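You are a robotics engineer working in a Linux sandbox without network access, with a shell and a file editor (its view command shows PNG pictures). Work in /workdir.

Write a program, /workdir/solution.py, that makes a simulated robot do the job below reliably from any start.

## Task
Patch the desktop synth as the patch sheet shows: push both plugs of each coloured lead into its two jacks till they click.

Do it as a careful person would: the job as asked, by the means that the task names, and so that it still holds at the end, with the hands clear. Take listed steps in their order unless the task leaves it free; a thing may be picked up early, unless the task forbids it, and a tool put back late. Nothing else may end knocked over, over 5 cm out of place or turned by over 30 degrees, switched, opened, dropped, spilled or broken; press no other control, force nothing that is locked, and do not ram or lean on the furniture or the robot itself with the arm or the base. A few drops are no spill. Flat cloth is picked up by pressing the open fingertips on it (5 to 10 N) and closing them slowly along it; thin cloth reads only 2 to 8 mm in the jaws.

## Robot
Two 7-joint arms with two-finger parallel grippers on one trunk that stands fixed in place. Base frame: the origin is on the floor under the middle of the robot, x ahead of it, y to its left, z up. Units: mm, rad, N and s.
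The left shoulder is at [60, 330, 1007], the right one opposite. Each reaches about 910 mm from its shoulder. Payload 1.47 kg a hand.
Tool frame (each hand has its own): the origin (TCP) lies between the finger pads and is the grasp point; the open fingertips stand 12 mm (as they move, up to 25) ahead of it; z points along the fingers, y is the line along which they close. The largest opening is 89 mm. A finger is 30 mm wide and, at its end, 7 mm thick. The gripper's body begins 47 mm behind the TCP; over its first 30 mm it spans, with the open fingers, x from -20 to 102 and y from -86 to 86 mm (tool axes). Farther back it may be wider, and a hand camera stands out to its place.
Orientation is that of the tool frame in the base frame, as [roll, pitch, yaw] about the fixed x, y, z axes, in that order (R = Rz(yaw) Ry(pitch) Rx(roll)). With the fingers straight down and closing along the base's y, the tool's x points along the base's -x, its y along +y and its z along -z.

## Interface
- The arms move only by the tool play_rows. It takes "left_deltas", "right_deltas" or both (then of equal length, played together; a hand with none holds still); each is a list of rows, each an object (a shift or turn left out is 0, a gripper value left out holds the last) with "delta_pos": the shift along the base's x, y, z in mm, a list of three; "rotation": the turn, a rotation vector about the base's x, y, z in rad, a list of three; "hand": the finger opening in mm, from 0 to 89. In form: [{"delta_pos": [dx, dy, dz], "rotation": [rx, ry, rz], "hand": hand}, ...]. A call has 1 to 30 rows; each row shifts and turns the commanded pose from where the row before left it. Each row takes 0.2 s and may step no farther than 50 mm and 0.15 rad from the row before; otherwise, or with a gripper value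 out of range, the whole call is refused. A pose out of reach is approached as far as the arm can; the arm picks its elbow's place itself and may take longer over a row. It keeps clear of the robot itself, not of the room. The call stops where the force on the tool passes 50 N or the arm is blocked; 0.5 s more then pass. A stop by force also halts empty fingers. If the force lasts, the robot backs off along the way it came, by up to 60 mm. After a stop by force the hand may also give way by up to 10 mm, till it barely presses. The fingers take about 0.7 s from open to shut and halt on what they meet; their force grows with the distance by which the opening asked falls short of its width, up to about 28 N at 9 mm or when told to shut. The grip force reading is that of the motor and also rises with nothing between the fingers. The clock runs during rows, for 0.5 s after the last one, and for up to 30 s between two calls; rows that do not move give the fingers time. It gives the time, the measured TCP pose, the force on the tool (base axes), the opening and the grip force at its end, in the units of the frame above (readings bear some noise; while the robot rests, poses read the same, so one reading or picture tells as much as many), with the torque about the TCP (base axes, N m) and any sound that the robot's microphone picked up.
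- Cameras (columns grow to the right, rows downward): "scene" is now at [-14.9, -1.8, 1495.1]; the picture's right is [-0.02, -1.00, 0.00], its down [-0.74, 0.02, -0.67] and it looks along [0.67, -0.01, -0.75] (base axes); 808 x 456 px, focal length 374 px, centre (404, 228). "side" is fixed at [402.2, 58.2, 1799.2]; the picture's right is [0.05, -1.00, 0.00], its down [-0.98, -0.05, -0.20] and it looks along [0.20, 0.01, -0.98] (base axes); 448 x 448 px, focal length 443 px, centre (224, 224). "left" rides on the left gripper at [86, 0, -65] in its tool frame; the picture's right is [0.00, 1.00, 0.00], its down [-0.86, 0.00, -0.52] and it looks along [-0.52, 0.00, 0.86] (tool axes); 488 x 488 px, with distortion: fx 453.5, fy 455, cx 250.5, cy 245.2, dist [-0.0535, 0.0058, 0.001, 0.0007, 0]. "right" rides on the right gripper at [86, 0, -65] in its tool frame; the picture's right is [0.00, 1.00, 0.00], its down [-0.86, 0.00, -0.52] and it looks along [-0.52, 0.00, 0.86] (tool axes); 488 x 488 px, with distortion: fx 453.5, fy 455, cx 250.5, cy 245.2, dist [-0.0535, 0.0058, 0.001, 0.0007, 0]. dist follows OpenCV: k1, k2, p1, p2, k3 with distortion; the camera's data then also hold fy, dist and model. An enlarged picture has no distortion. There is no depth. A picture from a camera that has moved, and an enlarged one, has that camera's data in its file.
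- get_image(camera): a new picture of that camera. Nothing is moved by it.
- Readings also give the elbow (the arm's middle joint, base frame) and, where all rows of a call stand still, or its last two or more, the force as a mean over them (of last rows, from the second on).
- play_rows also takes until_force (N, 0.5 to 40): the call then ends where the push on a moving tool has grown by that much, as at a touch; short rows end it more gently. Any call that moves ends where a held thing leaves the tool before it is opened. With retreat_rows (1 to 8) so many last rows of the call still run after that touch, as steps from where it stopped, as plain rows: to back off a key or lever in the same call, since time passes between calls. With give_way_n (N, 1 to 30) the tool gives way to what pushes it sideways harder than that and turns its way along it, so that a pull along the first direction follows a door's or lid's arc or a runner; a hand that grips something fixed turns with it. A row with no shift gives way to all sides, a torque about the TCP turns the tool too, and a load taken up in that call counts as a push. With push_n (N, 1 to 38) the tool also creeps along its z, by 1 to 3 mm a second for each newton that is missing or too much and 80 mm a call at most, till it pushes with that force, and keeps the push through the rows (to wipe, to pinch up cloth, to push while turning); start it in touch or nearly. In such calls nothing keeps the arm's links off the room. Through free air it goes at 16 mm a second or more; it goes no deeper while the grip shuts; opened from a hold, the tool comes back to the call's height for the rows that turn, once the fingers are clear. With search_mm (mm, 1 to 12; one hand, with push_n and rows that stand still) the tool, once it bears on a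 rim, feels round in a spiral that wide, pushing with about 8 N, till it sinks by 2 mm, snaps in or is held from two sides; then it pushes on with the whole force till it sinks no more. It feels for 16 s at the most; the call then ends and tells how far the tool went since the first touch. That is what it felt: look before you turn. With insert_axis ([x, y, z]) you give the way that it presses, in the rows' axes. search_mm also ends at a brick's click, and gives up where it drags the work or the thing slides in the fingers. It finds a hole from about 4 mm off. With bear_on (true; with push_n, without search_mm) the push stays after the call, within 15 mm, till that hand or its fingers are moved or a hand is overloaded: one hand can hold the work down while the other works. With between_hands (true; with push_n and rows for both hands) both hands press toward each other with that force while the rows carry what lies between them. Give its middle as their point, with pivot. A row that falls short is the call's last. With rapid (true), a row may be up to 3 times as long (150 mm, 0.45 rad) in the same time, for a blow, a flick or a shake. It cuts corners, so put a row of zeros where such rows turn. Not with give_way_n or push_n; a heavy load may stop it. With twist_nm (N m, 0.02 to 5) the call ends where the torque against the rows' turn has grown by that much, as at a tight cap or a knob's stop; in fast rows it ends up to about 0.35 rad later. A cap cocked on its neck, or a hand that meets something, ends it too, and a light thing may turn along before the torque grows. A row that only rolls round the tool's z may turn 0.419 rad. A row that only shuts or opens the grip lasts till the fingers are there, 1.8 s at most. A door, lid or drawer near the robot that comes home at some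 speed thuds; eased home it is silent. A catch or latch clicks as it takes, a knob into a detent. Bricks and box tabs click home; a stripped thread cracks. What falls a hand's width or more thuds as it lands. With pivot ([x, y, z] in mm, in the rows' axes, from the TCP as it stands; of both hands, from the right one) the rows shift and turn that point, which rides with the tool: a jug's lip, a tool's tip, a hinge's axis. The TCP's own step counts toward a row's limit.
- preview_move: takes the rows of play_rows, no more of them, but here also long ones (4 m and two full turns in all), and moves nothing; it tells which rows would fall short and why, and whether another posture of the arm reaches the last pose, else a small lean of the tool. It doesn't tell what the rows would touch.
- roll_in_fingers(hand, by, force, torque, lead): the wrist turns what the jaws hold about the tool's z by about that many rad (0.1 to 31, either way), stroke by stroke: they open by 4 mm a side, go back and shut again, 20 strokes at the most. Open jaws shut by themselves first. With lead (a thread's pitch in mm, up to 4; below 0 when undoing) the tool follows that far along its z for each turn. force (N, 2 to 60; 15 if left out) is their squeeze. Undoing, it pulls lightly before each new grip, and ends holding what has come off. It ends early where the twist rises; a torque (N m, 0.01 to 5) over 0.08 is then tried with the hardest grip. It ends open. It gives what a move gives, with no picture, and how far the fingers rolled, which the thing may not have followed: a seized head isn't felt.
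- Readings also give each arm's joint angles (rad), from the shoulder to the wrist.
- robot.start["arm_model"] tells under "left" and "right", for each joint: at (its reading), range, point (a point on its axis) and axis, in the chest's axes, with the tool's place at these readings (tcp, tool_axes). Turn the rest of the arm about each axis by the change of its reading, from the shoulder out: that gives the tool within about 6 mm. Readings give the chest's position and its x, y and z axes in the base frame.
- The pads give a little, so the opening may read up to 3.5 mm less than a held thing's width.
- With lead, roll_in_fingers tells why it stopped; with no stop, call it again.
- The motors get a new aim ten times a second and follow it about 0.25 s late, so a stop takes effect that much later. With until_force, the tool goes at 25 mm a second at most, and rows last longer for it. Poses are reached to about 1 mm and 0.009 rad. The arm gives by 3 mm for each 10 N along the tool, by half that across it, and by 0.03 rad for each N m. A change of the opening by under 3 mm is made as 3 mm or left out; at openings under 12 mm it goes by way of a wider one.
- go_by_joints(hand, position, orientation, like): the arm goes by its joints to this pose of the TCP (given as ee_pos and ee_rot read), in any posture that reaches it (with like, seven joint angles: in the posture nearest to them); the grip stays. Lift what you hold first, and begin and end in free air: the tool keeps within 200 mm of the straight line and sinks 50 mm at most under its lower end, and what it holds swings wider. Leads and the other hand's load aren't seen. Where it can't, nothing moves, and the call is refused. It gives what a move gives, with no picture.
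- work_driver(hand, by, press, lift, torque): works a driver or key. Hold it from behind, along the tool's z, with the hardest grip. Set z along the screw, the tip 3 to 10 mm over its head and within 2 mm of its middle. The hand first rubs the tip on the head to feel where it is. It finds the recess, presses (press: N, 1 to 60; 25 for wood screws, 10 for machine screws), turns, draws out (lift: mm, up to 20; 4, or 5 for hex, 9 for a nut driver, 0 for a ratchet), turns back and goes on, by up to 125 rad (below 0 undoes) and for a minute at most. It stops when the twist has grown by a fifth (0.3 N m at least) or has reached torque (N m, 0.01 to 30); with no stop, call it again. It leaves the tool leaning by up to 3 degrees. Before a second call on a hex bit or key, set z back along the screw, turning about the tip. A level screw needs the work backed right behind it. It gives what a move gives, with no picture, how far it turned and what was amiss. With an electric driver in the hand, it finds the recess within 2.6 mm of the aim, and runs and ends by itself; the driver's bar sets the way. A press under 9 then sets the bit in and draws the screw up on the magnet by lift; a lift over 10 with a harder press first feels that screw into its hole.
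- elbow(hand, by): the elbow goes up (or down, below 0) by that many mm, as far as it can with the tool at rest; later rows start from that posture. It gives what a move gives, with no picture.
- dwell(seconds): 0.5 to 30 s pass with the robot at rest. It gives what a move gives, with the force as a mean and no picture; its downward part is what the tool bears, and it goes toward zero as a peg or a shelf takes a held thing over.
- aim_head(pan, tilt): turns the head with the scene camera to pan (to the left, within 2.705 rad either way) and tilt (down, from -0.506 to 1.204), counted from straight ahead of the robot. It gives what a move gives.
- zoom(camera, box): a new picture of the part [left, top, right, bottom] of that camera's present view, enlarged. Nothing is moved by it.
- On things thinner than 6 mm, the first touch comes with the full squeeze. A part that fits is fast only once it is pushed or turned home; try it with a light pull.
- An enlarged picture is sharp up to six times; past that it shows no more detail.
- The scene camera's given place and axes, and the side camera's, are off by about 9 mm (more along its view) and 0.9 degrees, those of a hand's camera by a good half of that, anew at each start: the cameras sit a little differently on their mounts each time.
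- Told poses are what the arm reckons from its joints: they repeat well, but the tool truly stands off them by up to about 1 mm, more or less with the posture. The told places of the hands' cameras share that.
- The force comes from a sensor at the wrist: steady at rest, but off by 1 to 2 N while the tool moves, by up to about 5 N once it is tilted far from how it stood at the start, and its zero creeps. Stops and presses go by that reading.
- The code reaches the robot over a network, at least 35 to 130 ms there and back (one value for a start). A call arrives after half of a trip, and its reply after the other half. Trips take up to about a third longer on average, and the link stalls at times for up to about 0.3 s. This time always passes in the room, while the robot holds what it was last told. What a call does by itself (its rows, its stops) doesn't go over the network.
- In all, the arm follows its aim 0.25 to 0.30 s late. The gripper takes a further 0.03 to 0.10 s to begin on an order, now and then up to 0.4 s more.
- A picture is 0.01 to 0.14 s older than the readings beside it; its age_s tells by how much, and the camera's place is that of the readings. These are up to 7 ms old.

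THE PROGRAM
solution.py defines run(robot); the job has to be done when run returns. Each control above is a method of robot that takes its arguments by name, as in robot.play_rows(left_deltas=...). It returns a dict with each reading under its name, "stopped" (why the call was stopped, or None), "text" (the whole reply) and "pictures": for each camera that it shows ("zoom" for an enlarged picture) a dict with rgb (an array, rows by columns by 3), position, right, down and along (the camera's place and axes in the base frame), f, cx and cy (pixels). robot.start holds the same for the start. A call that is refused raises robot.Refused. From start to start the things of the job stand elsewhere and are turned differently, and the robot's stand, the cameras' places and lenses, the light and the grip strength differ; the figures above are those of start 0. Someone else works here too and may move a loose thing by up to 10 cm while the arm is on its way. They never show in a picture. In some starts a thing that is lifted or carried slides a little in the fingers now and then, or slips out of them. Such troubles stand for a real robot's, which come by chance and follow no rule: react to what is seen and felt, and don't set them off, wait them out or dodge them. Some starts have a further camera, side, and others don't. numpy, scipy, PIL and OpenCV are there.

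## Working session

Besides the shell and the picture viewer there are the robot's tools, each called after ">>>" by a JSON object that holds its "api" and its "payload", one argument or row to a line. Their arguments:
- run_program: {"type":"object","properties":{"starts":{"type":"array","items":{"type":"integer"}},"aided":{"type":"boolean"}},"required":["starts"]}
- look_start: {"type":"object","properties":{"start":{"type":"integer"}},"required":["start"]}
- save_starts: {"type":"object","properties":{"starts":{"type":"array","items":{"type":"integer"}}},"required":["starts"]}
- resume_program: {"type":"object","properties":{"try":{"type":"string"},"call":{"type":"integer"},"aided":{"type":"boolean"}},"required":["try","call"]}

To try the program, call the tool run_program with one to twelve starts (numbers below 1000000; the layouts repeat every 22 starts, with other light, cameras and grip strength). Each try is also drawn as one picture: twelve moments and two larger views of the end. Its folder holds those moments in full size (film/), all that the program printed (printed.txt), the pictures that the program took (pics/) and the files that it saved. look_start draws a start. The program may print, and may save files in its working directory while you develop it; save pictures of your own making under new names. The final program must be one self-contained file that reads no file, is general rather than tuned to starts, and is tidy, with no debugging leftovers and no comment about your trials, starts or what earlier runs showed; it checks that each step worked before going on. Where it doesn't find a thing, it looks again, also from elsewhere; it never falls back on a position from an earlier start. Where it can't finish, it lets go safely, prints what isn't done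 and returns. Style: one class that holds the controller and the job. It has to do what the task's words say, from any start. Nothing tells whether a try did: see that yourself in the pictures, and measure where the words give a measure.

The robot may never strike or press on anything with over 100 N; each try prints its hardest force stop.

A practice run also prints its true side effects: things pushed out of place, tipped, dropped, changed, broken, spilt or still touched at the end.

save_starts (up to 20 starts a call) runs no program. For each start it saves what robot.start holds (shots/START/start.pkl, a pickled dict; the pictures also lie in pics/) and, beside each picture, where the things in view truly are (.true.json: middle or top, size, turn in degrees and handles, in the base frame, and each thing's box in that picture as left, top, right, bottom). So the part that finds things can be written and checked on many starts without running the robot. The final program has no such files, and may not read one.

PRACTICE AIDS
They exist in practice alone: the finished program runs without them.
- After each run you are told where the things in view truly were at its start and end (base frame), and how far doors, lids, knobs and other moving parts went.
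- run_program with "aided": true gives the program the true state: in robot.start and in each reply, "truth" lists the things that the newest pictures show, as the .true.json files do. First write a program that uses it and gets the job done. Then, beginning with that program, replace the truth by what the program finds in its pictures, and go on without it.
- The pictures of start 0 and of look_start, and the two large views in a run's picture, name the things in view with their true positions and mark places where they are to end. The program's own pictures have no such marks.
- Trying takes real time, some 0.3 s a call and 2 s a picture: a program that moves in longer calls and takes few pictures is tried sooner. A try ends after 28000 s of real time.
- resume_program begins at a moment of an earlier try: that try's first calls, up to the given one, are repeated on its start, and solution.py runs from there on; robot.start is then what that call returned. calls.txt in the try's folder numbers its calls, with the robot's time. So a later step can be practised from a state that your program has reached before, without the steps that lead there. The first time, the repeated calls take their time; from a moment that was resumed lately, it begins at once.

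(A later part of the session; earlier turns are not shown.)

```bash
cd /workdir && cat src/e_plan.py src/g_job.py
```

```text
    # ---- planning a grasp ----

    @staticmethod
    def grasp(plug, side, slant, gap, depth, flipped=False):
        """The grasp from one side with the fingers at slant (degrees) to the plug, the camera at its cord end.

        The fingertips end gap short of the shoulder and reach depth past the plug's axis.
        """
        sine, cosine = np.sin(np.radians(slant)), np.cos(np.radians(slant))
        rotation = frame(plug.axis * cosine - side * sine, (-plug.axis * sine - side * cosine) * (-1 if flipped else 1))
        position = (plug.shoulder - plug.axis * (gap + FINGER_HALF * sine + FINGER_TIP * cosine)
                    + side * (FINGER_HALF * abs(cosine) + FINGER_TIP * sine - depth))
        return Grasp(position, rotation, side, Plug((plug.shoulder - position) @ rotation, plug.axis @ rotation), AJAR)

    @staticmethod
    def gripped(held):
        """The places on the barrel that lie between the pads, by their distance from the shoulder, 0.5 mm apart."""
        stations = np.arange(0.25, BARREL, 0.5)
        x, _, z = (held.shoulder - stations[:, None] * held.axis).T
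        return stations[(abs(x) < FINGER_HALF) & (z < FINGER_TIP) & (z > -12)]

    def contact(self, held):
        """The length of barrel that lies between the pads."""
        return 0.5 * len(self.gripped(held))

    def swivelled(self, held, offset):
        """The held plug after it has turned between the pads so far that its tip is off by this much."""
        pivot = self.gripped(held).mean() if self.contact(held) else 0.0
        axis = unit(held.axis + offset / (PIN + pivot))
        return Plug(held.shoulder + (axis - held.axis) * pivot, axis)

    @staticmethod
    def holding(held, shoulder, axis, side):
        """The tool pose that puts the held plug at this place, with the hand on this side of it."""
        rotation = frame(axis, side) @ frame(held.axis, -UP).T
        return shoulder - rotation @ held.shoulder, rotation

    def upright(self, held, jack, height, bearing):
        """The tool pose, pointing along bearing, that holds the shoulder at this height over a jack."""
        return self.holding(held, self.place(JACKS[jack]) + UP * height, -UP, -heading(bearing))

    def bearing(self, hand, jack):
        """The direction in which the hand best points at a jack."""
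        reach = self.place(JACKS[jack]) - self.shoulder(hand)
        return (np.arctan2(reach[1], reach[0]) + self.synth[3]) / 2

    def insertion(self, hand, held, jack):
        """The cheapest (cost, bearing) at which the held plug can be set into a jack, or None."""
        natural = self.bearing(hand, jack)
        options = []
        for offset in np.radians([0, -12, 12, -25, 25, -40, 40, -55, 55]):
            room = self.room(*self.upright(held, jack, 16, natural + offset))
            if room > 1.5:
                options.append((abs(offset) * 3 + max(0, 8 - room) * 0.3, natural + offset))
        best = (np.inf, None)
        for cost, bearing in sorted(options):
            if cost < best[0]:
                cost += max(self.strain(hand, *self.upright(held, jack, height, bearing)) for height in (12, 80))
                best = min(best, (cost, bearing), key=lambda option: option[0])
        return best if best[0] < np.inf else None

    def clutter(self, views, grasp):
        """The share of the fingertips' room that every view shows taken by some lead."""
        tips = np.array([(x, sign * (grasp.opening / 2 + y), z) for x in range(-15, 16, 5) for y in (0, 2.5, 5, 7.5, 9.5)
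                         for sign in (-1, 1) for z in (FINGER_TIP, FINGER_TIP - 5)])
        points = grasp.position + tips @ grasp.rotation.T
        for view in views:
            if "leads" not in view:
                view["leads"] = np.max([self.mask(view, colour) for colour in COLOURS], 0)
        return np.min([sample(view["leads"], project(view, points)[0]) for view in views], 0).mean() if views else 0

    def grasps(self, plug, slants, gaps, flips, views):
        """The (cost, grasp) pairs that keep the hand clear of everything, cheapest first."""
        level = abs(plug.axis[2]) < 0.1
        top = frame(plug.axis, UP if abs(plug.axis[2]) < 0.97 else -heading(self.synth[3]))
        found = []
        for roll in np.radians([0, -7, 7] if level else [0, -15, 15, -30, 30, -50, 50, -70, 70, -90, 90, -120, 120, -150, 150, 180]):
            side = top[:, 0] * np.cos(roll) + top[:, 1] * np.sin(roll)
            for slant, gap, flipped in itertools.product(slants, gaps, flips):
                for depth in (16, 12, 9, 6.7, 5.5, 4):
                    grasp = self.grasp(plug, side, slant, gap, depth, flipped)
                    rooms = self.clearances(grasp.position + self.hull @ grasp.rotation.T)
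                    if rooms[:8].min() > (-1 if level else 2) and rooms[8:].min() > 3:
                        break
                else:
                    continue
                thin = not -20 < gap < BARREL
                contact = 10 if thin else self.contact(grasp.held)
                if contact < 8 or any(self.room(grasp.position + side * back, grasp.rotation) < 4 for back in (20, 45)):
                    continue
                choices = [grasp._replace(opening=opening) for opening in ((16.0, 12.0) if thin else (AJAR, 19.0))]
                shares = [self.clutter(views, choice) for choice in choices]
                narrow = int(shares[1] + 0.01 < shares[0])
                missed = any(np.linalg.norm(grasp.position - place) < 7 for place in self.missed)
                cost = (0.35 * max(0, 15 - contact) + 0.6 * max(0, 5.5 - depth) + 0.5 * (gap < 3) + abs(roll) + flipped
                        + 0.25 * max(0, 10 - rooms[24:].min()) + 45 * shares[narrow] + 0.3 * narrow + POOR * missed)
                found.append((cost, choices[narrow]))
        return sorted(found, key=lambda option: option[0])

    def can_take(self, hand, grasp):
        return all(self.reaches(hand, grasp.position + grasp.side * back, grasp.rotation) for back in (0, 50))

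    def twists(self, plugs, grasp, jack):
        """Whether this grasp leaves the lead's other end on the side away from its jack, which kinks the cord."""
        partners = dict(self.patch.values())
        if jack not in partners or len(plugs) != 2:
            return False
        aside = (np.mean([plug.shoulder for plug in plugs], 0) - grasp.position) @ grasp.rotation[:, 1]
        return aside * (JACKS[partners[jack]] - JACKS[jack])[0] < 0

    def plan_insertion(self, hand, plugs, jack, views=()):
        """The best (cost, plug, grasp) with which this arm can take one of the plugs to the jack, or None."""
        best, insertions = None, {}
        slants = (42, 50, 57, 65) if jack >= 8 else (50, 57, 65, 72, 79)
        for plug in plugs:
            for cost, grasp in self.grasps(plug, slants, (4, -1, -6), (False,), views)[:60]:
                if cost >= POOR or (best is not None and cost >= best[0]):
                    break
                key = tuple(np.round(grasp.held.shoulder, 1))
                if key not in insertions:
                    insertions[key] = self.insertion(hand, grasp.held, jack)
                if insertions[key]:
                    cost += insertions[key][0] + 3 * self.twists(plugs, grasp, jack)
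                    if (best is None or cost < best[0]) and self.can_take(hand, grasp):
                        best = (cost, plug, grasp)
        return best

    def plan_shift(self, hand, colour, plugs, views):
        """The best (cost, plug, grasp) with which this arm can move one of the plugs at all, or None.

        If need be it takes the cone, the pin or the cord; a grasp on the cord holds no plug.
        """
        options = []
        for plug in plugs:
            for extra, gaps in ((0, (4, -1, -8, 12)), (1, (36, -33))):
                grasps = self.grasps(plug, (90, 78, 102, 65, 115, 50, 130), gaps, (False, True), views)
                options += [(cost + extra, plug, grasp) for cost, grasp in grasps[:100]]
        best = self.first_in_reach(hand, options)
        if best is None or best[0] > 4:
            for plug in plugs:
                cord = self.cord(views, colour, plug)
                for k in range(4, len(cord) - 3, 3):
                    axis = unit(cord[k - 3] - cord[k + 3])
                    middle = cord[k] + UP * max(0, self.table + RADIUS - cord[k][2])
                    grasps = self.grasps(Plug(middle + axis * (36 + FINGER_HALF), axis), (90, 65, 115), (36,), (False, True), views)
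                    options += [(cost + 3 + k / 15, plug, grasp._replace(held=None)) for cost, grasp in grasps[:20]]
            best = self.first_in_reach(hand, options)
        return best

    def first_in_reach(self, hand, options):
        return next((option for option in sorted(options, key=lambda option: option[0]) if self.can_take(hand, option[2])), None)

    # ---- the job ----

    def places(self, colour):
        """Where to look for a loose plug of this colour, the likeliest place first."""
        known = self.loose.get(colour, [])
        places = [np.mean([middle_of(plug) for plug in known], 0)] if known else []
        if self.anchor(colour) is not None:
            u = JACKS[self.anchor(colour)][0]
            spots = [(u, -85, -30), (u, 30, 10), (u - 110, -70, -30), (u + 110, -70, -30), (u - 110, 50, 0), (u + 110, 50, 0)]
        else:
            height = RADIUS - SYNTH_HEIGHT
            spots = [(u, -125, height) for u in (0, -150, 150, -300, 300)]
            spots += [(u, v, height) for u in (-300, 300) for v in (20, 130)] + [(-90, 30, 10), (90, 30, 10)]
        return places + [self.place(spot) for spot in spots]

    def hand_for(self, colour, jack, place):
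        """The arm that suits a plug near this place and its jack best."""
        def cost(hand):
            plan = self.plan_insertion(hand, self.loose.get(colour, []), jack)
            far = [np.linalg.norm((point - self.shoulder(hand))[:2]) for point in (place, self.place(JACKS[jack]))]
            return max(far[0], far[1] - 130) + (-200 if plan else 0) - 40 * (hand == self.hand)
        return min(HANDS, key=cost)

    def search(self, colour, jack):
        """The loose plugs of this colour and the views that show them; none if they are nowhere to be seen."""
        places, checked = self.places(colour), set()
        for number, place in enumerate(places):
            self.use(self.hand_for(colour, jack, place))
            if self.hand not in checked:
                self.follow_synth()
                checked.add(self.hand)
            plugs, views = self.observe(colour, place)
            if plugs:
                self.loose[colour] = plugs
                return plugs, views
            if number == 0 and self.anchor(colour) is None:
                self.use(None)
                self.survey([colour])
                places[1:1] = [plug.shoulder for plug in self.loose[colour]]
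        self.loose[colour] = []
        return [], []

    def choose(self, colour, jack, plugs, views):
        """Picks the arm and the grasp: (plug, grasp, views, whether the grasp suits the jack)."""
        for swaps in range(3):
            other = HANDS[1 - HANDS.index(self.hand)]
            plan = direct = self.plan_insertion(self.hand, plugs, jack, views)
            swap = not direct and swaps == 0 and self.plan_insertion(other, plugs, jack, views)
            if not direct and not swap:
                plan = self.plan_shift(self.hand, colour, plugs, views)
            if plan:
                _, plug, grasp = plan
                self.log("plan", self.hand, "direct" if direct else "shift", plan[0], self.local(plug.shoulder), grasp.side, grasp.held and grasp.held.shoulder, grasp.held and np.degrees(np.arccos(grasp.held.axis[2])), grasp.opening, self.twists(plugs, grasp, jack))  #dbg
                return plug, grasp, views, direct is not None
            if swaps == 2 or not (swap or self.plan_shift(other, colour, plugs, views)):
                break
            self.use(other)
            self.follow_synth()
            plugs, views = self.observe(colour, middle_of(plugs[0]))
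        raise Setback("the plug lies where the fingers cannot take it")

    def connect(self, colour, jack, plugs, views):
        """One go at getting one of these plugs into the jack, or to where the next go can."""
        for plug, socket in itertools.product(plugs, self.patch[colour]):
            u, v, w = self.local(plug.shoulder) - JACKS[socket]
            if np.hypot(u, v) < 4 and w < PIN - 4 and plug.axis[2] < -0.95:
                self.seated.add(socket)
                self.proud.add(socket)
                return
        plug, grasp, views, direct = self.choose(colour, jack, plugs, views)
        if grasp.held is None:
            return self.drag(colour, plug, grasp)
        self.take(colour, plug, grasp, views)
        self.loose[colour] = []
        insertion = self.insertion(self.hand, self.held, jack) if direct else None
        if insertion is None:
            return self.lay(colour, grasp.side, jack)
        if self.anchor(colour) is None:
            self.bring_lead(colour, jack, grasp.side, insertion[1])
        else:
            self.bring_end(jack, grasp.side, insertion[1])
        self.insert(colour, jack, insertion[1])

    def low_views(self, target):
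        """Pictures of a place on the panel from low down, which show how high its plugs stand."""
        views = []
        for ahead, aside in ((42, 0), (35, 25), (35, -25)):
            views += filter(None, [self.look(target + UP * 15, 200, ahead, aside, others=views)])
        if not views:
            raise Setback("the arm cannot look at the plugs")
        return views

    def mend(self, colour, jack):
        """Pushes home a plug that stands proud, or plugs it in anew if a push has failed before."""
        self.use(self.nearer_hand(self.place(JACKS[jack])))
        self.follow_synth()
        score, plug = self.fit_standing(self.low_views(self.place(JACKS[jack])), colour, jack)
        self.log("mend", score, self.local(plug.shoulder) - JACKS[jack], jack in self.stuck)  #dbg
        if score < 0.45:
            self.unseat(colour, jack)
            raise Setback("the plug is not seen in its jack")
        if jack in self.stuck:
            self.reseat(colour, plug, jack)
        else:
            self.finish(plug, jack)

    def recover(self, colour, jack):
        """Frees the hand after a setback: a plug that it still holds is put down."""
        if self.held is None:
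            return
        for _ in range(2):
            try:
                if self.holds():
                    return self.lay(colour, UP, jack)
            except Setback as setback:
                self.log("SETBACK in recover", setback)  #dbg
        self.shift(-UP * max(1, self.room(*self.aim()) - 2), step=5, until_force=3)
        self.leave()

    def prepare(self):
        """Finds the synth, reads the sheet and finds the leads; the colours in the order to take them."""
        if self.synth is None:
            for hand in HANDS:
                self.hand = hand
                self.swing(self.parking())
            self.hand = None
        self.use(None)
        self.synth = self.find_synth()
        self.find_patch()
        for hand in HANDS:
            self.use(hand)
        self.use(None)
        return self.survey(list(COLOURS))

    def done(self, jack):
        return jack in self.seated and jack not in self.proud

    def patch_lead(self, colour):
        for jack in self.patch[colour]:
            self.target, setbacks = jack, 0
            for _ in range(8):
                if self.done(jack) or setbacks == 4 or (jack >= 8 and self.anchor(colour) is None):
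                    break
                self.mark(colour, jack)  #dbg
                try:
                    if jack in self.proud:
                        self.mend(colour, jack)
                        continue
                    plugs, views = self.search(colour, jack)
                    if not plugs:
                        break
                    self.connect(colour, jack, plugs, views)
                except (Setback, self.robot.Refused) as setback:
                    self.log("SETBACK", colour, jack, setback)  #dbg
                    self.head_picture(self.place([(u, v, 0) for u in (-300, 300) for v in (-200, 200)]))  #dbg
                    setbacks += 1
                    self.recover(colour, jack)

    def inspect(self):
        """Checks that each seated plug is still there and stands no higher than its neighbours."""
        for side in (-1, 1):
            self.use(self.nearer_hand(self.place([side * 84, 25, 0])))
            empty = self.follow_synth()
            views, heights = self.low_views(self.place([side * 84, 25, 0])), {}
            for colour, jacks in self.patch.items():
                for jack in jacks:
                    if self.done(jack) and JACKS[jack][0] * side > 0:
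                        score, plug = self.fit_standing(views, colour, jack)
                        self.log("inspect", colour, jack, score, self.local(plug.shoulder) - JACKS[jack], jack in empty)  #dbg
                        if score > 0.45:
                            heights[jack] = plug.shoulder[2] - self.synth[2]
                        elif jack in empty:
                            self.unseat(colour, jack)
            usual = np.clip(np.median(list(heights.values()) or [0]), -1.5, 0.5)
            self.proud.update(jack for jack, height in heights.items() if height > usual + 1.4)
            self.log("PROUD", self.proud, usual)  #dbg

    def missing(self):
        return [(colour, jack) for colour, jacks in self.patch.items() for jack in jacks if not self.done(jack)]

    def work(self):
        """Patches all leads, in further rounds for those that are found wanting; True if the last round was inspected."""
        order, inspected, fruitless = [], False, 0
        for _ in range(6):
            clicks = self.clicks
            try:
                order, inspected = order or self.prepare(), False
                for colour in order:
                    self.patch_lead(colour)
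                self.mark("inspection", 0)  #dbg
                self.inspect()
                inspected = True
            except (Setback, self.robot.Refused) as setback:
                print(f"Setback: {setback}.")
            fruitless += self.clicks == clicks
            if fruitless == 3 or (inspected and not self.missing()):
                break
        return inspected

    def run(self):
        inspected = self.work()
        try:
            self.use(None)
        except (Setback, self.robot.Refused) as setback:
            print(f"The arm is not parked: {setback}.")
        self.head_picture(self.place([(u, v, 0) for u in (-300, 300) for v in (-200, 200)]))  #dbg
        missing = [f"{colour} ({'front' if jack < 8 else 'back'} row)" for colour, jack in self.missing()]
        if not self.patch:
            print("Nothing is patched.")
        elif missing:
            print("Not plugged in: " + ", ".join(missing) + ".")
        else:
            print("All leads are patched." if inspected else "All plugs have clicked, but they could not be inspected.")

    def mark(self, *what):  #dbg
        import pickle  #dbg
        self.log("==== ", *what)  #dbg
        keep = {k: v for k, v in self.__dict__.items() if k not in ("robot", "state", "hull", "orders")}  #dbg
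        keep["loose"] = {c: [tuple(p) for p in ps] for c, ps in self.loose.items()}  #dbg
        with open("marks.pkl", "ab") as f:  #dbg
            pickle.dump((CALLS[0], what, keep), f)  #dbg
  #dbg
```

```bash
cd /workdir && cat src/f_act.py
```

```text
    # ---- taking a plug ----

    def observe(self, colour, centre):
        """Looks at a place from three sides or more; the loose plugs of this colour there, and the views."""
        views, plugs = [], []
        for ahead, aside in ((24, 14), (6, -14), (30, -16), (10, 18)):
            view = self.look(centre, 235, ahead, aside, others=views)
            if view is None:
                continue
            for earlier in views:
                found = self.find_plugs([earlier, view], colour, centre, 105)
                self.log("found", colour, [(round(float(s), 2), self.local(p.shoulder).round(1), p.axis) for s, p in found])  #dbg
                plugs += [plug for score, plug in found if score > 0.74]
            views.append(view)
            barren = len(views) > 1 and all(self.mask(seen, colour).sum() < 400 for seen in views)
            if barren or (plugs and len(views) > 2):
                break
        plugs = self.confirmed(views, colour, plugs)
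        self.widen(plugs)
        return plugs, views

    def pinch(self, position, rotation, side):
        """Feels its way to a grasp pose from this side and shuts the fingers."""
        self.move(position + side * 14, rotation, step=15)
        on_table = (position + self.hull[:8] @ rotation.T)[:, 2].min() < self.table + 3
        if not self.move(position - UP * 3 * on_table, step=2.5, until_force=3):
            self.shift(side * 1.2)
        short = (self.pose()[0] - position) @ side
        self.log("touch", short, self.force())  #dbg
        if short > 4:
            self.shift(side * 45)
            raise Setback("the fingers met something on their way")
        self.grip(0)

    def take(self, colour, plug, grasp, views):
        """Closes the fingers on a plug, after a last look from close by."""
        self.travel(grasp.position + grasp.side * 45, grasp.rotation, opening=grasp.opening)
        close = self.picture()
        score, seen = self.fit_resting(views + [close], colour, plug)
        near = self.likeness(close, colour, middle_of(seen), seen.axis)
        self.log("close", score, near, seen.shoulder - plug.shoulder, seen.axis - plug.axis)  #dbg
        self.missed.append(grasp.position)
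        if near < 0.15 or np.linalg.norm(seen.shoulder - plug.shoulder) > 4:
            raise Setback("the plug is no longer where it was")
        spin = turn(np.cross(plug.axis, seen.axis) * UP)
        position, rotation = middle_of(seen) + spin @ (grasp.position - middle_of(plug)), spin @ grasp.rotation
        self.pinch(position, rotation, grasp.side)
        position, rotation = self.pose()
        self.held = Plug((seen.shoulder - position) @ rotation * [1, 0, 1], unit(seen.axis @ rotation * [1, 0, 1]))
        self.log("grip", self.width(), self.held.shoulder, np.degrees(np.arctan2(self.held.axis[0], self.held.axis[2])), self.contact(self.held))  #dbg
        if not self.holds():
            self.let_go(grasp.side * 45)
            raise Setback("the fingers did not close on the plug alone")
        self.missed = []

    def holds(self):
        """Whether the opening fits the part of the plug that should be between the fingers."""
        least, most = (12.3, 15.6) if self.contact(self.held) > 4 else (1.5, 15.6)
        return least < self.width() < most

    def let_go(self, retreat):
        self.grip(AJAR)
        self.held = None
        self.shift(retreat, step=15)

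    def held_plug(self):
        position, rotation = self.pose()
        return Plug(position + rotation @ self.held.shoulder, rotation @ self.held.axis)

    # ---- carrying ----

    def anchor(self, colour):
        """The jack in which one end of this lead is seated, or None."""
        return next((jack for jack in self.patch[colour] if jack in self.seated), None)

    def carry(self, waypoints, rotation, gently=False):
        """Leads the held plug's shoulder through waypoints while the tool turns to this rotation.

        Each waypoint comes with the share of the turn that is done by then.
        """
        hand = self.hand
        position, turned = self.aim()
        first = self.posture(hand, self.within_reach(position, turned), turned)
        last = self.posture(hand, waypoints[-1][0] - rotation @ self.held.shoulder, rotation)
        if last is None:
            raise Setback("the end of the way is out of reach")
        first = self.joints(hand) if first is None else first
        start, done, path = position + turned @ self.held.shoulder, 0.0, []
        for point, share in waypoints:
            count = 1 + int(max(np.linalg.norm(point - start) / 30, (share - done) * abs(last - first).max() / 0.1))
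            for t in np.linspace(0, 1, count + 1)[1:]:
                part = done + (share - done) * t
                now = turned if part == 0 else rotation if part == 1 else self.forward(hand, first + (last - first) * part)[1]
                path.append((self.within_reach(start + (point - start) * t - now @ self.held.shoulder, now), now))
            start, done = point, share
        self.log("carry room", min(self.room(*pose) for pose in path[2:]), len(path))  #dbg
        going = self.play(path, step=30, **({"until_force": 9} if gently else {}))
        if not self.holds():
            raise Setback("the plug slipped out of the fingers")
        if not going:
            raise Setback("the lead caught on something")

    def lifted(self, side, height):
        """The waypoints that take the held plug off its place, up to this height and out from over the synth."""
        shoulder, axis = self.held_plug()
        over = self.clearances((shoulder + axis * PIN) * [1, 1, 0] + UP * (self.synth[2] - 5)) < 0
        clear = shoulder + (UP * 35 if over else side * 30)
        top = clear + UP * max(0, (max(height, self.synth[2] + 84) if over else height) - clear[2])
        u, _, w = self.local(top)
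        return [(clear, 0.0), (top, 0.0)] + [(self.place([u, -70, w]), 0.0)] * int(over)

    def round_synth(self, side):
        """The waypoints that lift a whole lead and bring it round to the front of the synth."""
        waypoints = self.lifted(side, self.table + 225)
        u, v, w = self.local(waypoints[-1][0])
        if v > -110:
            waypoints.append((self.place([u - np.clip(u, -20, 20), -150, w]), 0.0))
        return waypoints

    def bring_lead(self, colour, jack, side, bearing):
        """Carries a whole lead to its front jack, and sets its other end down in front of the synth on the way.

        The plug leans toward the side of the back jack meanwhile, so that the cord hangs there and not under the plug.
        """
        rotation = self.upright(self.held, jack, 0, bearing)[1]
        u = JACKS[jack][0]
        way = 1 if JACKS[self.patch[colour][1]][0] >= u else -1

        def staging(aside, pitch, roll):
            pitch = max(np.radians(pitch), np.arcsin(-rotation[2, 2]))
            leaning = frame(heading(bearing) - UP * np.tan(pitch), UP) @ turn(UP * np.radians(roll) * way)
            stops = [self.place([u + aside * way, v, w]) for v, w in ((-130, 167), (-120, 105))]
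            strain = max(self.strain(self.hand, stop - leaning @ self.held.shoulder, leaning) for stop in stops)
            return strain + (70 - aside) / 25 + (pitch - 0.87) * 2 + (55 - roll) / 12, aside * way, stops, leaning

        asides = [aside for aside in (70, 45, 20, 0) if (u + aside * way) * way < 126]
        options = itertools.starmap(staging, itertools.product(asides or [0], (50, 65), (55, 35, 0)))
        _, aside, stops, leaning = min(options, key=lambda option: option[0])
        self.log("staging", _, aside, leaning[:, 2], leaning[:, 1])  #dbg
        self.carry(self.round_synth(side) + [(stop, 1.0) for stop in stops], leaning)
        self.carry([(self.place([u + aside / 2, -70, 70]), 0.6), (self.place([u + aside / 5, -35, 58]), 1.0),
                    (self.place([u, 0, 50]), 1.0)], rotation)

    def bring_end(self, jack, side, bearing):
        """Carries the loose end of a lead whose other end is seated to its jack."""
        u, v, _ = JACKS[jack]
        waypoints = self.lifted(side, self.table + 85)
        halfway = (self.local(waypoints[-1][0])[0] + u) / 2
        waypoints += [(self.place(stop), 1.0) for stop in ([halfway, -65, 84], [u, v - 40, 84], [u, v, 72], [u, v, 50])]
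        self.carry(waypoints, self.upright(self.held, jack, 0, bearing)[1], gently=True)

    def crowding(self, colour, plug):
        """How near to the other loose leads this plug and its cord would lie."""
        others = [self.spine(other, -130) for name, plugs in self.loose.items() if name != colour for other in plugs]
        return max([0] + [45 - cdist(self.spine(plug, -70), other).min() for other in others])

    def drag(self, colour, plug, grasp):
        """Draws a plug that the fingers cannot get round out into the open by its cord."""
        above = max(0, middle_of(plug)[2] - self.table - RADIUS)
        lift = UP * (50 if above > 40 else 12)

        def merit(offset):
            lying = Plug(plug.shoulder + offset - UP * above, unit(plug.axis * [1, 1, 1e-3]))
            room = self.distances(self.spine(lying), self.solids()).min()
            beyond = max(0, -130 - self.local(self.spine(lying))[:, 1].min())
            return min(room, 60) - beyond - self.crowding(colour, lying) - 0.15 * np.linalg.norm(offset)

        offsets = [heading(self.synth[3] + angle) * length for angle in np.arange(8) * np.pi / 4 for length in (60, 110, 160)]
        offsets = [offset for offset in offsets if self.reaches(self.hand, grasp.position + lift + offset, grasp.rotation)
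                   and all(self.room(grasp.position + lift + offset * t, grasp.rotation) > 0 for t in (0.25, 0.5, 0.75, 1))]
        self.missed.append(grasp.position)
        if not offsets:
            raise Setback("there is no room to draw the lead out")
        offset = max(offsets, key=merit)
        self.travel(grasp.position + grasp.side * 45, grasp.rotation, opening=grasp.opening)
        self.picture()  #dbg
        self.pinch(grasp.position, grasp.rotation, grasp.side)
        self.log("drag", self.width(), offset @ synth_axes(self.synth[3]), merit(offset))  #dbg
        caught = 1.5 < self.width() < 6
        if caught:
            start, rotation = self.aim()
            self.play([(start + lift, rotation), (start + lift + offset, rotation)], step=5, until_force=4)
            self.shift(-UP * np.clip(self.room(*self.aim()) - 1, 1, lift[2] + above), step=5, until_force=3)
            self.loose[colour] = [Plug(plug.shoulder + offset - UP * above, plug.axis)]
        self.let_go(grasp.side * 45)
        if not caught:
            raise Setback("the fingers did not close on the cord")

    def rests(self, colour):
        """The (cost, plug) pairs for where the held plug may be put down in front of the synth."""
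        right, away, _ = synth_axes(self.synth[3]).T
        middle = JACKS[self.patch[colour][0]][0]
        if self.anchor(colour) is not None:
            options = [(abs(u) / 40, Plug(self.place([middle + u, -72, -34]), unit(-away - UP + right * u / 90)))
                       for u in (0, -25, 25, -50, 50)]
        else:
            options = []
        present = self.held_plug().axis
        for u, v, angle in itertools.product((-70, -35, 0, 35, 70), (-105, -125), np.radians([-115, -90, 90, 115])):
            axis = heading(self.synth[3] + angle)
            plug = Plug(self.place([middle + u, v, RADIUS - SYNTH_HEIGHT]) + axis * BARREL / 2, axis)
            swing = np.arccos(np.clip(axis @ present, -1, 1))
            options.append((2 + 0.15 * self.crowding(colour, plug) + swing + abs(u) / 70, plug))
        return sorted(options, key=lambda option: option[0])

    def lay(self, colour, side, jack):
        """Puts the held plug down in front of the synth, where it can be taken for the jack."""
        tethered, right = self.anchor(colour) is not None, synth_axes(self.synth[3])[:, 0]
        for _, plug in self.rests(colour):
            position, rotation = self.holding(self.held, plug.shoulder, plug.axis, UP)
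            position = position + UP * max(0, self.table + 1 - (position + self.hull @ rotation.T)[:, 2].min())
            shoulder = position + rotation @ self.held.shoulder
            if tethered:
                stops = [self.place([self.local(shoulder)[0], -100, 35])]
            else:
                behind = shoulder - right * np.sign(plug.axis @ right) * 130
                stops = [behind + UP * 215, behind + UP * 150, shoulder + UP * 45]
            places = [position] + [self.within_reach(position + stop - shoulder, rotation) for stop in stops]
            if (self.room(position + UP * 6, rotation) > 4 and all(self.reaches(self.hand, at, rotation) for at in places)
                    and any(self.plan_insertion(hand, [plug], jack) for hand in HANDS)):
                break
        else:
            raise Setback("there is no place to put the plug down")
        self.log("lay at", self.local(plug.shoulder), plug.axis)  #dbg
        waypoints = self.lifted(side, self.table + 85) if tethered else self.round_synth(side)
        waypoints += [(stop, 1.0) for stop in stops]
        self.carry(waypoints + [(shoulder + UP * 12, 1.0)], rotation, gently=tethered)
        if not self.shift(-UP * 15, step=2.5, until_force=3):
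            self.shift(UP * 1.2)
        self.let_go(UP * 50)
        self.loose[colour] = [plug]

    # ---- plugging in ----

    def height(self):
        """How far the held plug's shoulder stands above the panel."""
        return self.held_plug().shoulder[2] - self.synth[2]

    def touch_down(self, foot, rotation, lowest):
        """Lowers the held plug until its pin touches, at most to this height; foot is the hand's place for height 0."""
        self.move(foot + UP * lowest, rotation, step=2, until_force=3.5)
        if not self.holds():
            raise Setback("the plug slipped out of the fingers")
        return self.height()

    def gauge(self, jack, bearing, offset):
        """Touches the panel beside the jack with the pin, to learn how far the plug has slid in the fingers."""
        foot, rotation = self.upright(self.held, jack, 0, bearing)
        right, away, _ = synth_axes(self.synth[3]).T
        spots = sorted((foot + offset + way * 11 for way in (right, -right, -away)),
                       key=lambda spot: -min(self.room(spot + UP * 24, rotation), 6))
        slid = np.inf
        for spot in spots:
            self.move(spot + UP * 38, rotation, step=10)
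            slid = min(slid, self.touch_down(spot, rotation, 22) - PIN)
            self.log("gauge", slid)  #dbg
            self.move(spot + UP * (39 + max(slid, 0)), step=10)
            if slid < 1.5:
                break
        if abs(slid) > 5:
            raise Setback("the plug has shifted in the fingers")
        self.held = Plug(self.held.shoulder + self.held.axis * slid, self.held.axis)

    def sweep(self, jack, bearing, offset):
        """Pushes cords off the jack with the pin, outward all round, since one under the plug keeps it from seating."""
        foot, rotation = self.upright(self.held, jack, 0, bearing)
        middle = foot + offset + UP * (PIN + 2)
        self.move(middle + UP * 7, rotation, step=10)
        self.touch_down(foot + offset, rotation, PIN + 2)
        self.sweeps += 1
        for angle in self.synth[3] + (np.arange(6) + self.sweeps / 2) * np.pi / 3:
            length = next((n for n in (25, 20, 15) if self.room(middle + heading(angle) * n, rotation) > 2), 8)
            end = middle + heading(angle) * length
            if not self.play([(end, rotation), (end, rotation), (middle, rotation)], step=5, until_force=4):
                self.log("sweep stopped", round(np.degrees(angle - self.synth[3])) % 360, self.local(self.held_plug().shoulder) - JACKS[jack], self.force())  #dbg
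                self.move(middle, rotation, step=8)

    def enter(self, jack, bearing, offset, rest):
        """Dabs the pin where the hole is likeliest, until it drops in; near the hole it sinks a little.

        A tip that is far off along the fingers means that the plug has turned between the pads, so the hand turns too.
        """
        held, forth, left = self.held, heading(bearing), heading(bearing + np.pi / 2)
        level = self.upright(held, jack, 0, bearing)[1]
        ahead, aside = np.meshgrid(np.arange(-14, 14.1, 0.5), np.arange(-6, 6.1, 0.5))
        belief = np.exp(-(ahead / 2) ** 2 - (aside / 1.4) ** 2) + 0.03 * np.exp(-(ahead / 8) ** 2 - (aside / 3.2) ** 2)
        flats, above, jams = [], PIN + 3, 0
        for _ in range(24):
            chance = belief * np.exp(-np.var(flats, 0) * len(flats) / 0.5) if flats else belief
            cell = np.unravel_index(cv2.GaussianBlur(chance, (0, 0), 1.5).argmax(), chance.shape)
            for share in (1, 0.5, 0):
                turned = share * (ahead[cell] - np.clip(ahead[cell], -1.5, 1.5))
                self.held = self.swivelled(held, -turned * forth @ level)
                foot, rotation = self.upright(self.held, jack, 0, bearing)
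                if self.room(foot + UP * 16, rotation) > 1 and self.reaches(self.hand, foot + UP * 16, rotation):
                    break
            foot = foot + offset + (ahead[cell] - turned) * forth + aside[cell] * left
            self.move(foot + UP * above, rotation, step=8)
            height = self.touch_down(foot, rotation, 19)
            self.log("peck", ahead[cell], aside[cell], height, self.force() - rest, turned)  #dbg
            if 22 < height < 27:
                self.press(21, rest, 7)
            jams += self.height() < 25
            if self.height() < 22 or jams == 3:
                return
            above = max(height, PIN) + 4
            self.shift(UP * (above - self.height()), step=8)
            distance = np.hypot(ahead - ahead[cell], aside - aside[cell])
            belief = belief * np.clip(distance - 0.8, 0.02, 1)
            flats.append(min(height, PIN + 0.5) + np.clip(3.6 - distance, 0, 2.5))
        self.held = held
        raise Setback("the pin did not find the hole")

    def nudge(self, rise, rest, upright):
        """One short step up or down with a plug in its jack; rest is the force without load.

        The hand keeps the plug upright and yields to side loads, since they would jam the pin and shift the synth.
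        """
        position, rotation = self.aim()
        step = np.append(np.clip((self.force() - rest)[:2] * 0.3, -2, 2), rise)
        lean = turn_between(self.pose()[1], upright)
        going = self.play([(position + step, turn(lean * 0.5) @ rotation)], step=5)
        self.log("press", self.height(), self.force() - rest, self.width(), self.clicks)  #dbg
        return going

    def press(self, lowest, rest, most):
        """Pushes the held plug down, at most to this height and with about this force; True if it clicked."""
        upright, clicks = self.aim()[1], self.clicks
        for _ in range(30):
            push = (self.force() - rest)[2]
            if self.clicks > clicks or self.height() < lowest or push > most or not self.holds():
                break
            if not self.nudge(-np.clip(min(self.height() - lowest, (44 - push) / 3), 1.5, 3), rest, upright):
                break
        if self.clicks > clicks and (self.force() - rest)[2] < 30:
            self.nudge(-2.5, rest, upright)
        self.move(*self.pose(), step=6)
        return self.clicks > clicks

    def standing_grasp(self, shoulder, bearings, slants, gaps, depth):
        """A grasp on a plug that stands in its jack which leaves the hand room all the way down."""
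        drop = UP * (shoulder[2] - self.synth[2] + 2.5)
        for bearing, slant, gap in itertools.product(bearings, slants, gaps):
            grasp = self.grasp(Plug(shoulder, -UP), -heading(bearing), slant, gap, depth)
            if self.room(grasp.position - drop, grasp.rotation) > 1 and self.reaches(self.hand, grasp.position - drop, grasp.rotation):
                self.log("standing grasp", slant, gap)  #dbg
                return grasp, bearing
        raise Setback("there is no room to grip the plug in its jack")

    def push_home(self, grasp):
        """Shuts the fingers just above the barrel of a plug in its jack and pushes on it; True if it clicked."""
        for lift in (0, 5, 10):
            self.move(grasp.position + UP * lift, grasp.rotation, step=8)
            rest = self.force()
            self.grip(0)
            self.log("top grip", self.width())  #dbg
            if self.width() < 11.5:
                self.held = grasp.held
                return self.press(-8, rest, 42)
            self.grip(20)
        return False

    def approach(self, grasp):
        """Brings the open fingers round a plug that stands in its jack."""
        self.travel(grasp.position - grasp.rotation[:, 2] * 60, grasp.rotation, opening=AJAR)
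        for _ in range(2):
            if self.move(grasp.position, grasp.rotation, step=5, until_force=5):
                return
        self.leave()
        raise Setback("something is in the way of the fingers")

    def leave(self):
        """Lets go of a plug in its jack and backs out."""
        self.grip(AJAR)
        self.held = None
        self.withdraw(70)

    def insert(self, colour, jack, bearing):
        """Sets the held plug into the jack below it and pushes until it clicks."""
        view = self.picture()
        numbers, places = self.find_jacks(view, self.synth, span=4.0)
        offsets = [place - self.place(JACKS[k]) for k, place in zip(numbers, places) if k not in self.seated]
        offset = np.median(offsets + [np.zeros(3)], 0)
        self.log("hover", numbers, offset @ synth_axes(self.synth[3]))  #dbg
        rest = self.force()
        self.gauge(jack, bearing, offset)
        self.sweep(jack, bearing, offset)
        self.picture()  #dbg
        self.enter(jack, bearing, offset, rest)
        self.seated.add(jack)
        self.proud.add(jack)
        self.stuck.discard(jack)
        try:
            position, rotation = self.pose()
            drops = np.arange(0, max(self.height(), 0) + 3.1, 0.5)
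            lowest = self.height() - max(drop for drop in drops if drop == 0 or self.room(position - UP * drop, rotation) > -0.5)
            clicked = self.press(lowest if lowest < -1 else max(lowest + 1.5, 12), rest, 15)
            if not clicked:
                slant = np.degrees(np.arccos(self.held.axis[2]))
                grasp, _ = self.standing_grasp(self.held_plug().shoulder, [bearing], (min(slant, 72), 60, 45), [BARREL - 0.5], 18)
                self.grip(20)
                clicked = self.push_home(grasp)
            if not clicked:
                self.stuck.add(jack)
                raise Setback("the plug did not click")
            self.proud.remove(jack)
        finally:
            self.leave()

    def finish(self, plug, jack):
        """Pushes home a plug that stands in its jack; if it is nearly down, the next inspection is to judge it."""
        bearings = self.bearing(self.hand, jack) + np.radians([0, -20, 20, -45, 45])
        grasp, _ = self.standing_grasp(plug.shoulder, bearings, (55, 65, 45), [BARREL - 0.5], 18)
        self.approach(grasp)
        clicked = self.push_home(grasp)
        if not clicked:
            self.stuck.add(jack)
        if clicked or plug.shoulder[2] - self.synth[2] < 4:
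            self.proud.remove(jack)
        self.leave()

    def unseat(self, colour, jack):
        """Takes it that the jack is empty."""
        self.seated.remove(jack)
        self.proud.discard(jack)
        self.loose[colour] = []

    def reseat(self, colour, plug, jack):
        """Draws out a plug that does not go home, and plugs it in anew; it stays in if the synth would come along."""
        bearings = self.bearing(self.hand, jack) + np.radians([0, -20, 20, -45, 45])
        grasp, bearing = self.standing_grasp(plug.shoulder, bearings, (60, 50, 42, 35, 70), (5, 9), 15)
        self.approach(grasp)
        rest = self.force()
        self.grip(0)
        self.held = grasp.held
        start = self.height()
        for _ in range(25):
            pull = (rest - self.force())[2]
            if self.height() > PIN + 4 and self.holds():
                self.unseat(colour, jack)
                self.shift(UP * (50 - self.height()), step=8)
                return self.insert(colour, jack, bearing)
            if not self.holds() or pull > (30 if self.height() < start + 5 else 16):
                break
            self.nudge(3, rest, grasp.rotation)
        self.press(start, rest, 15)
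        self.stuck.discard(jack)
        self.leave()
        raise Setback("the plug does not come out")
```

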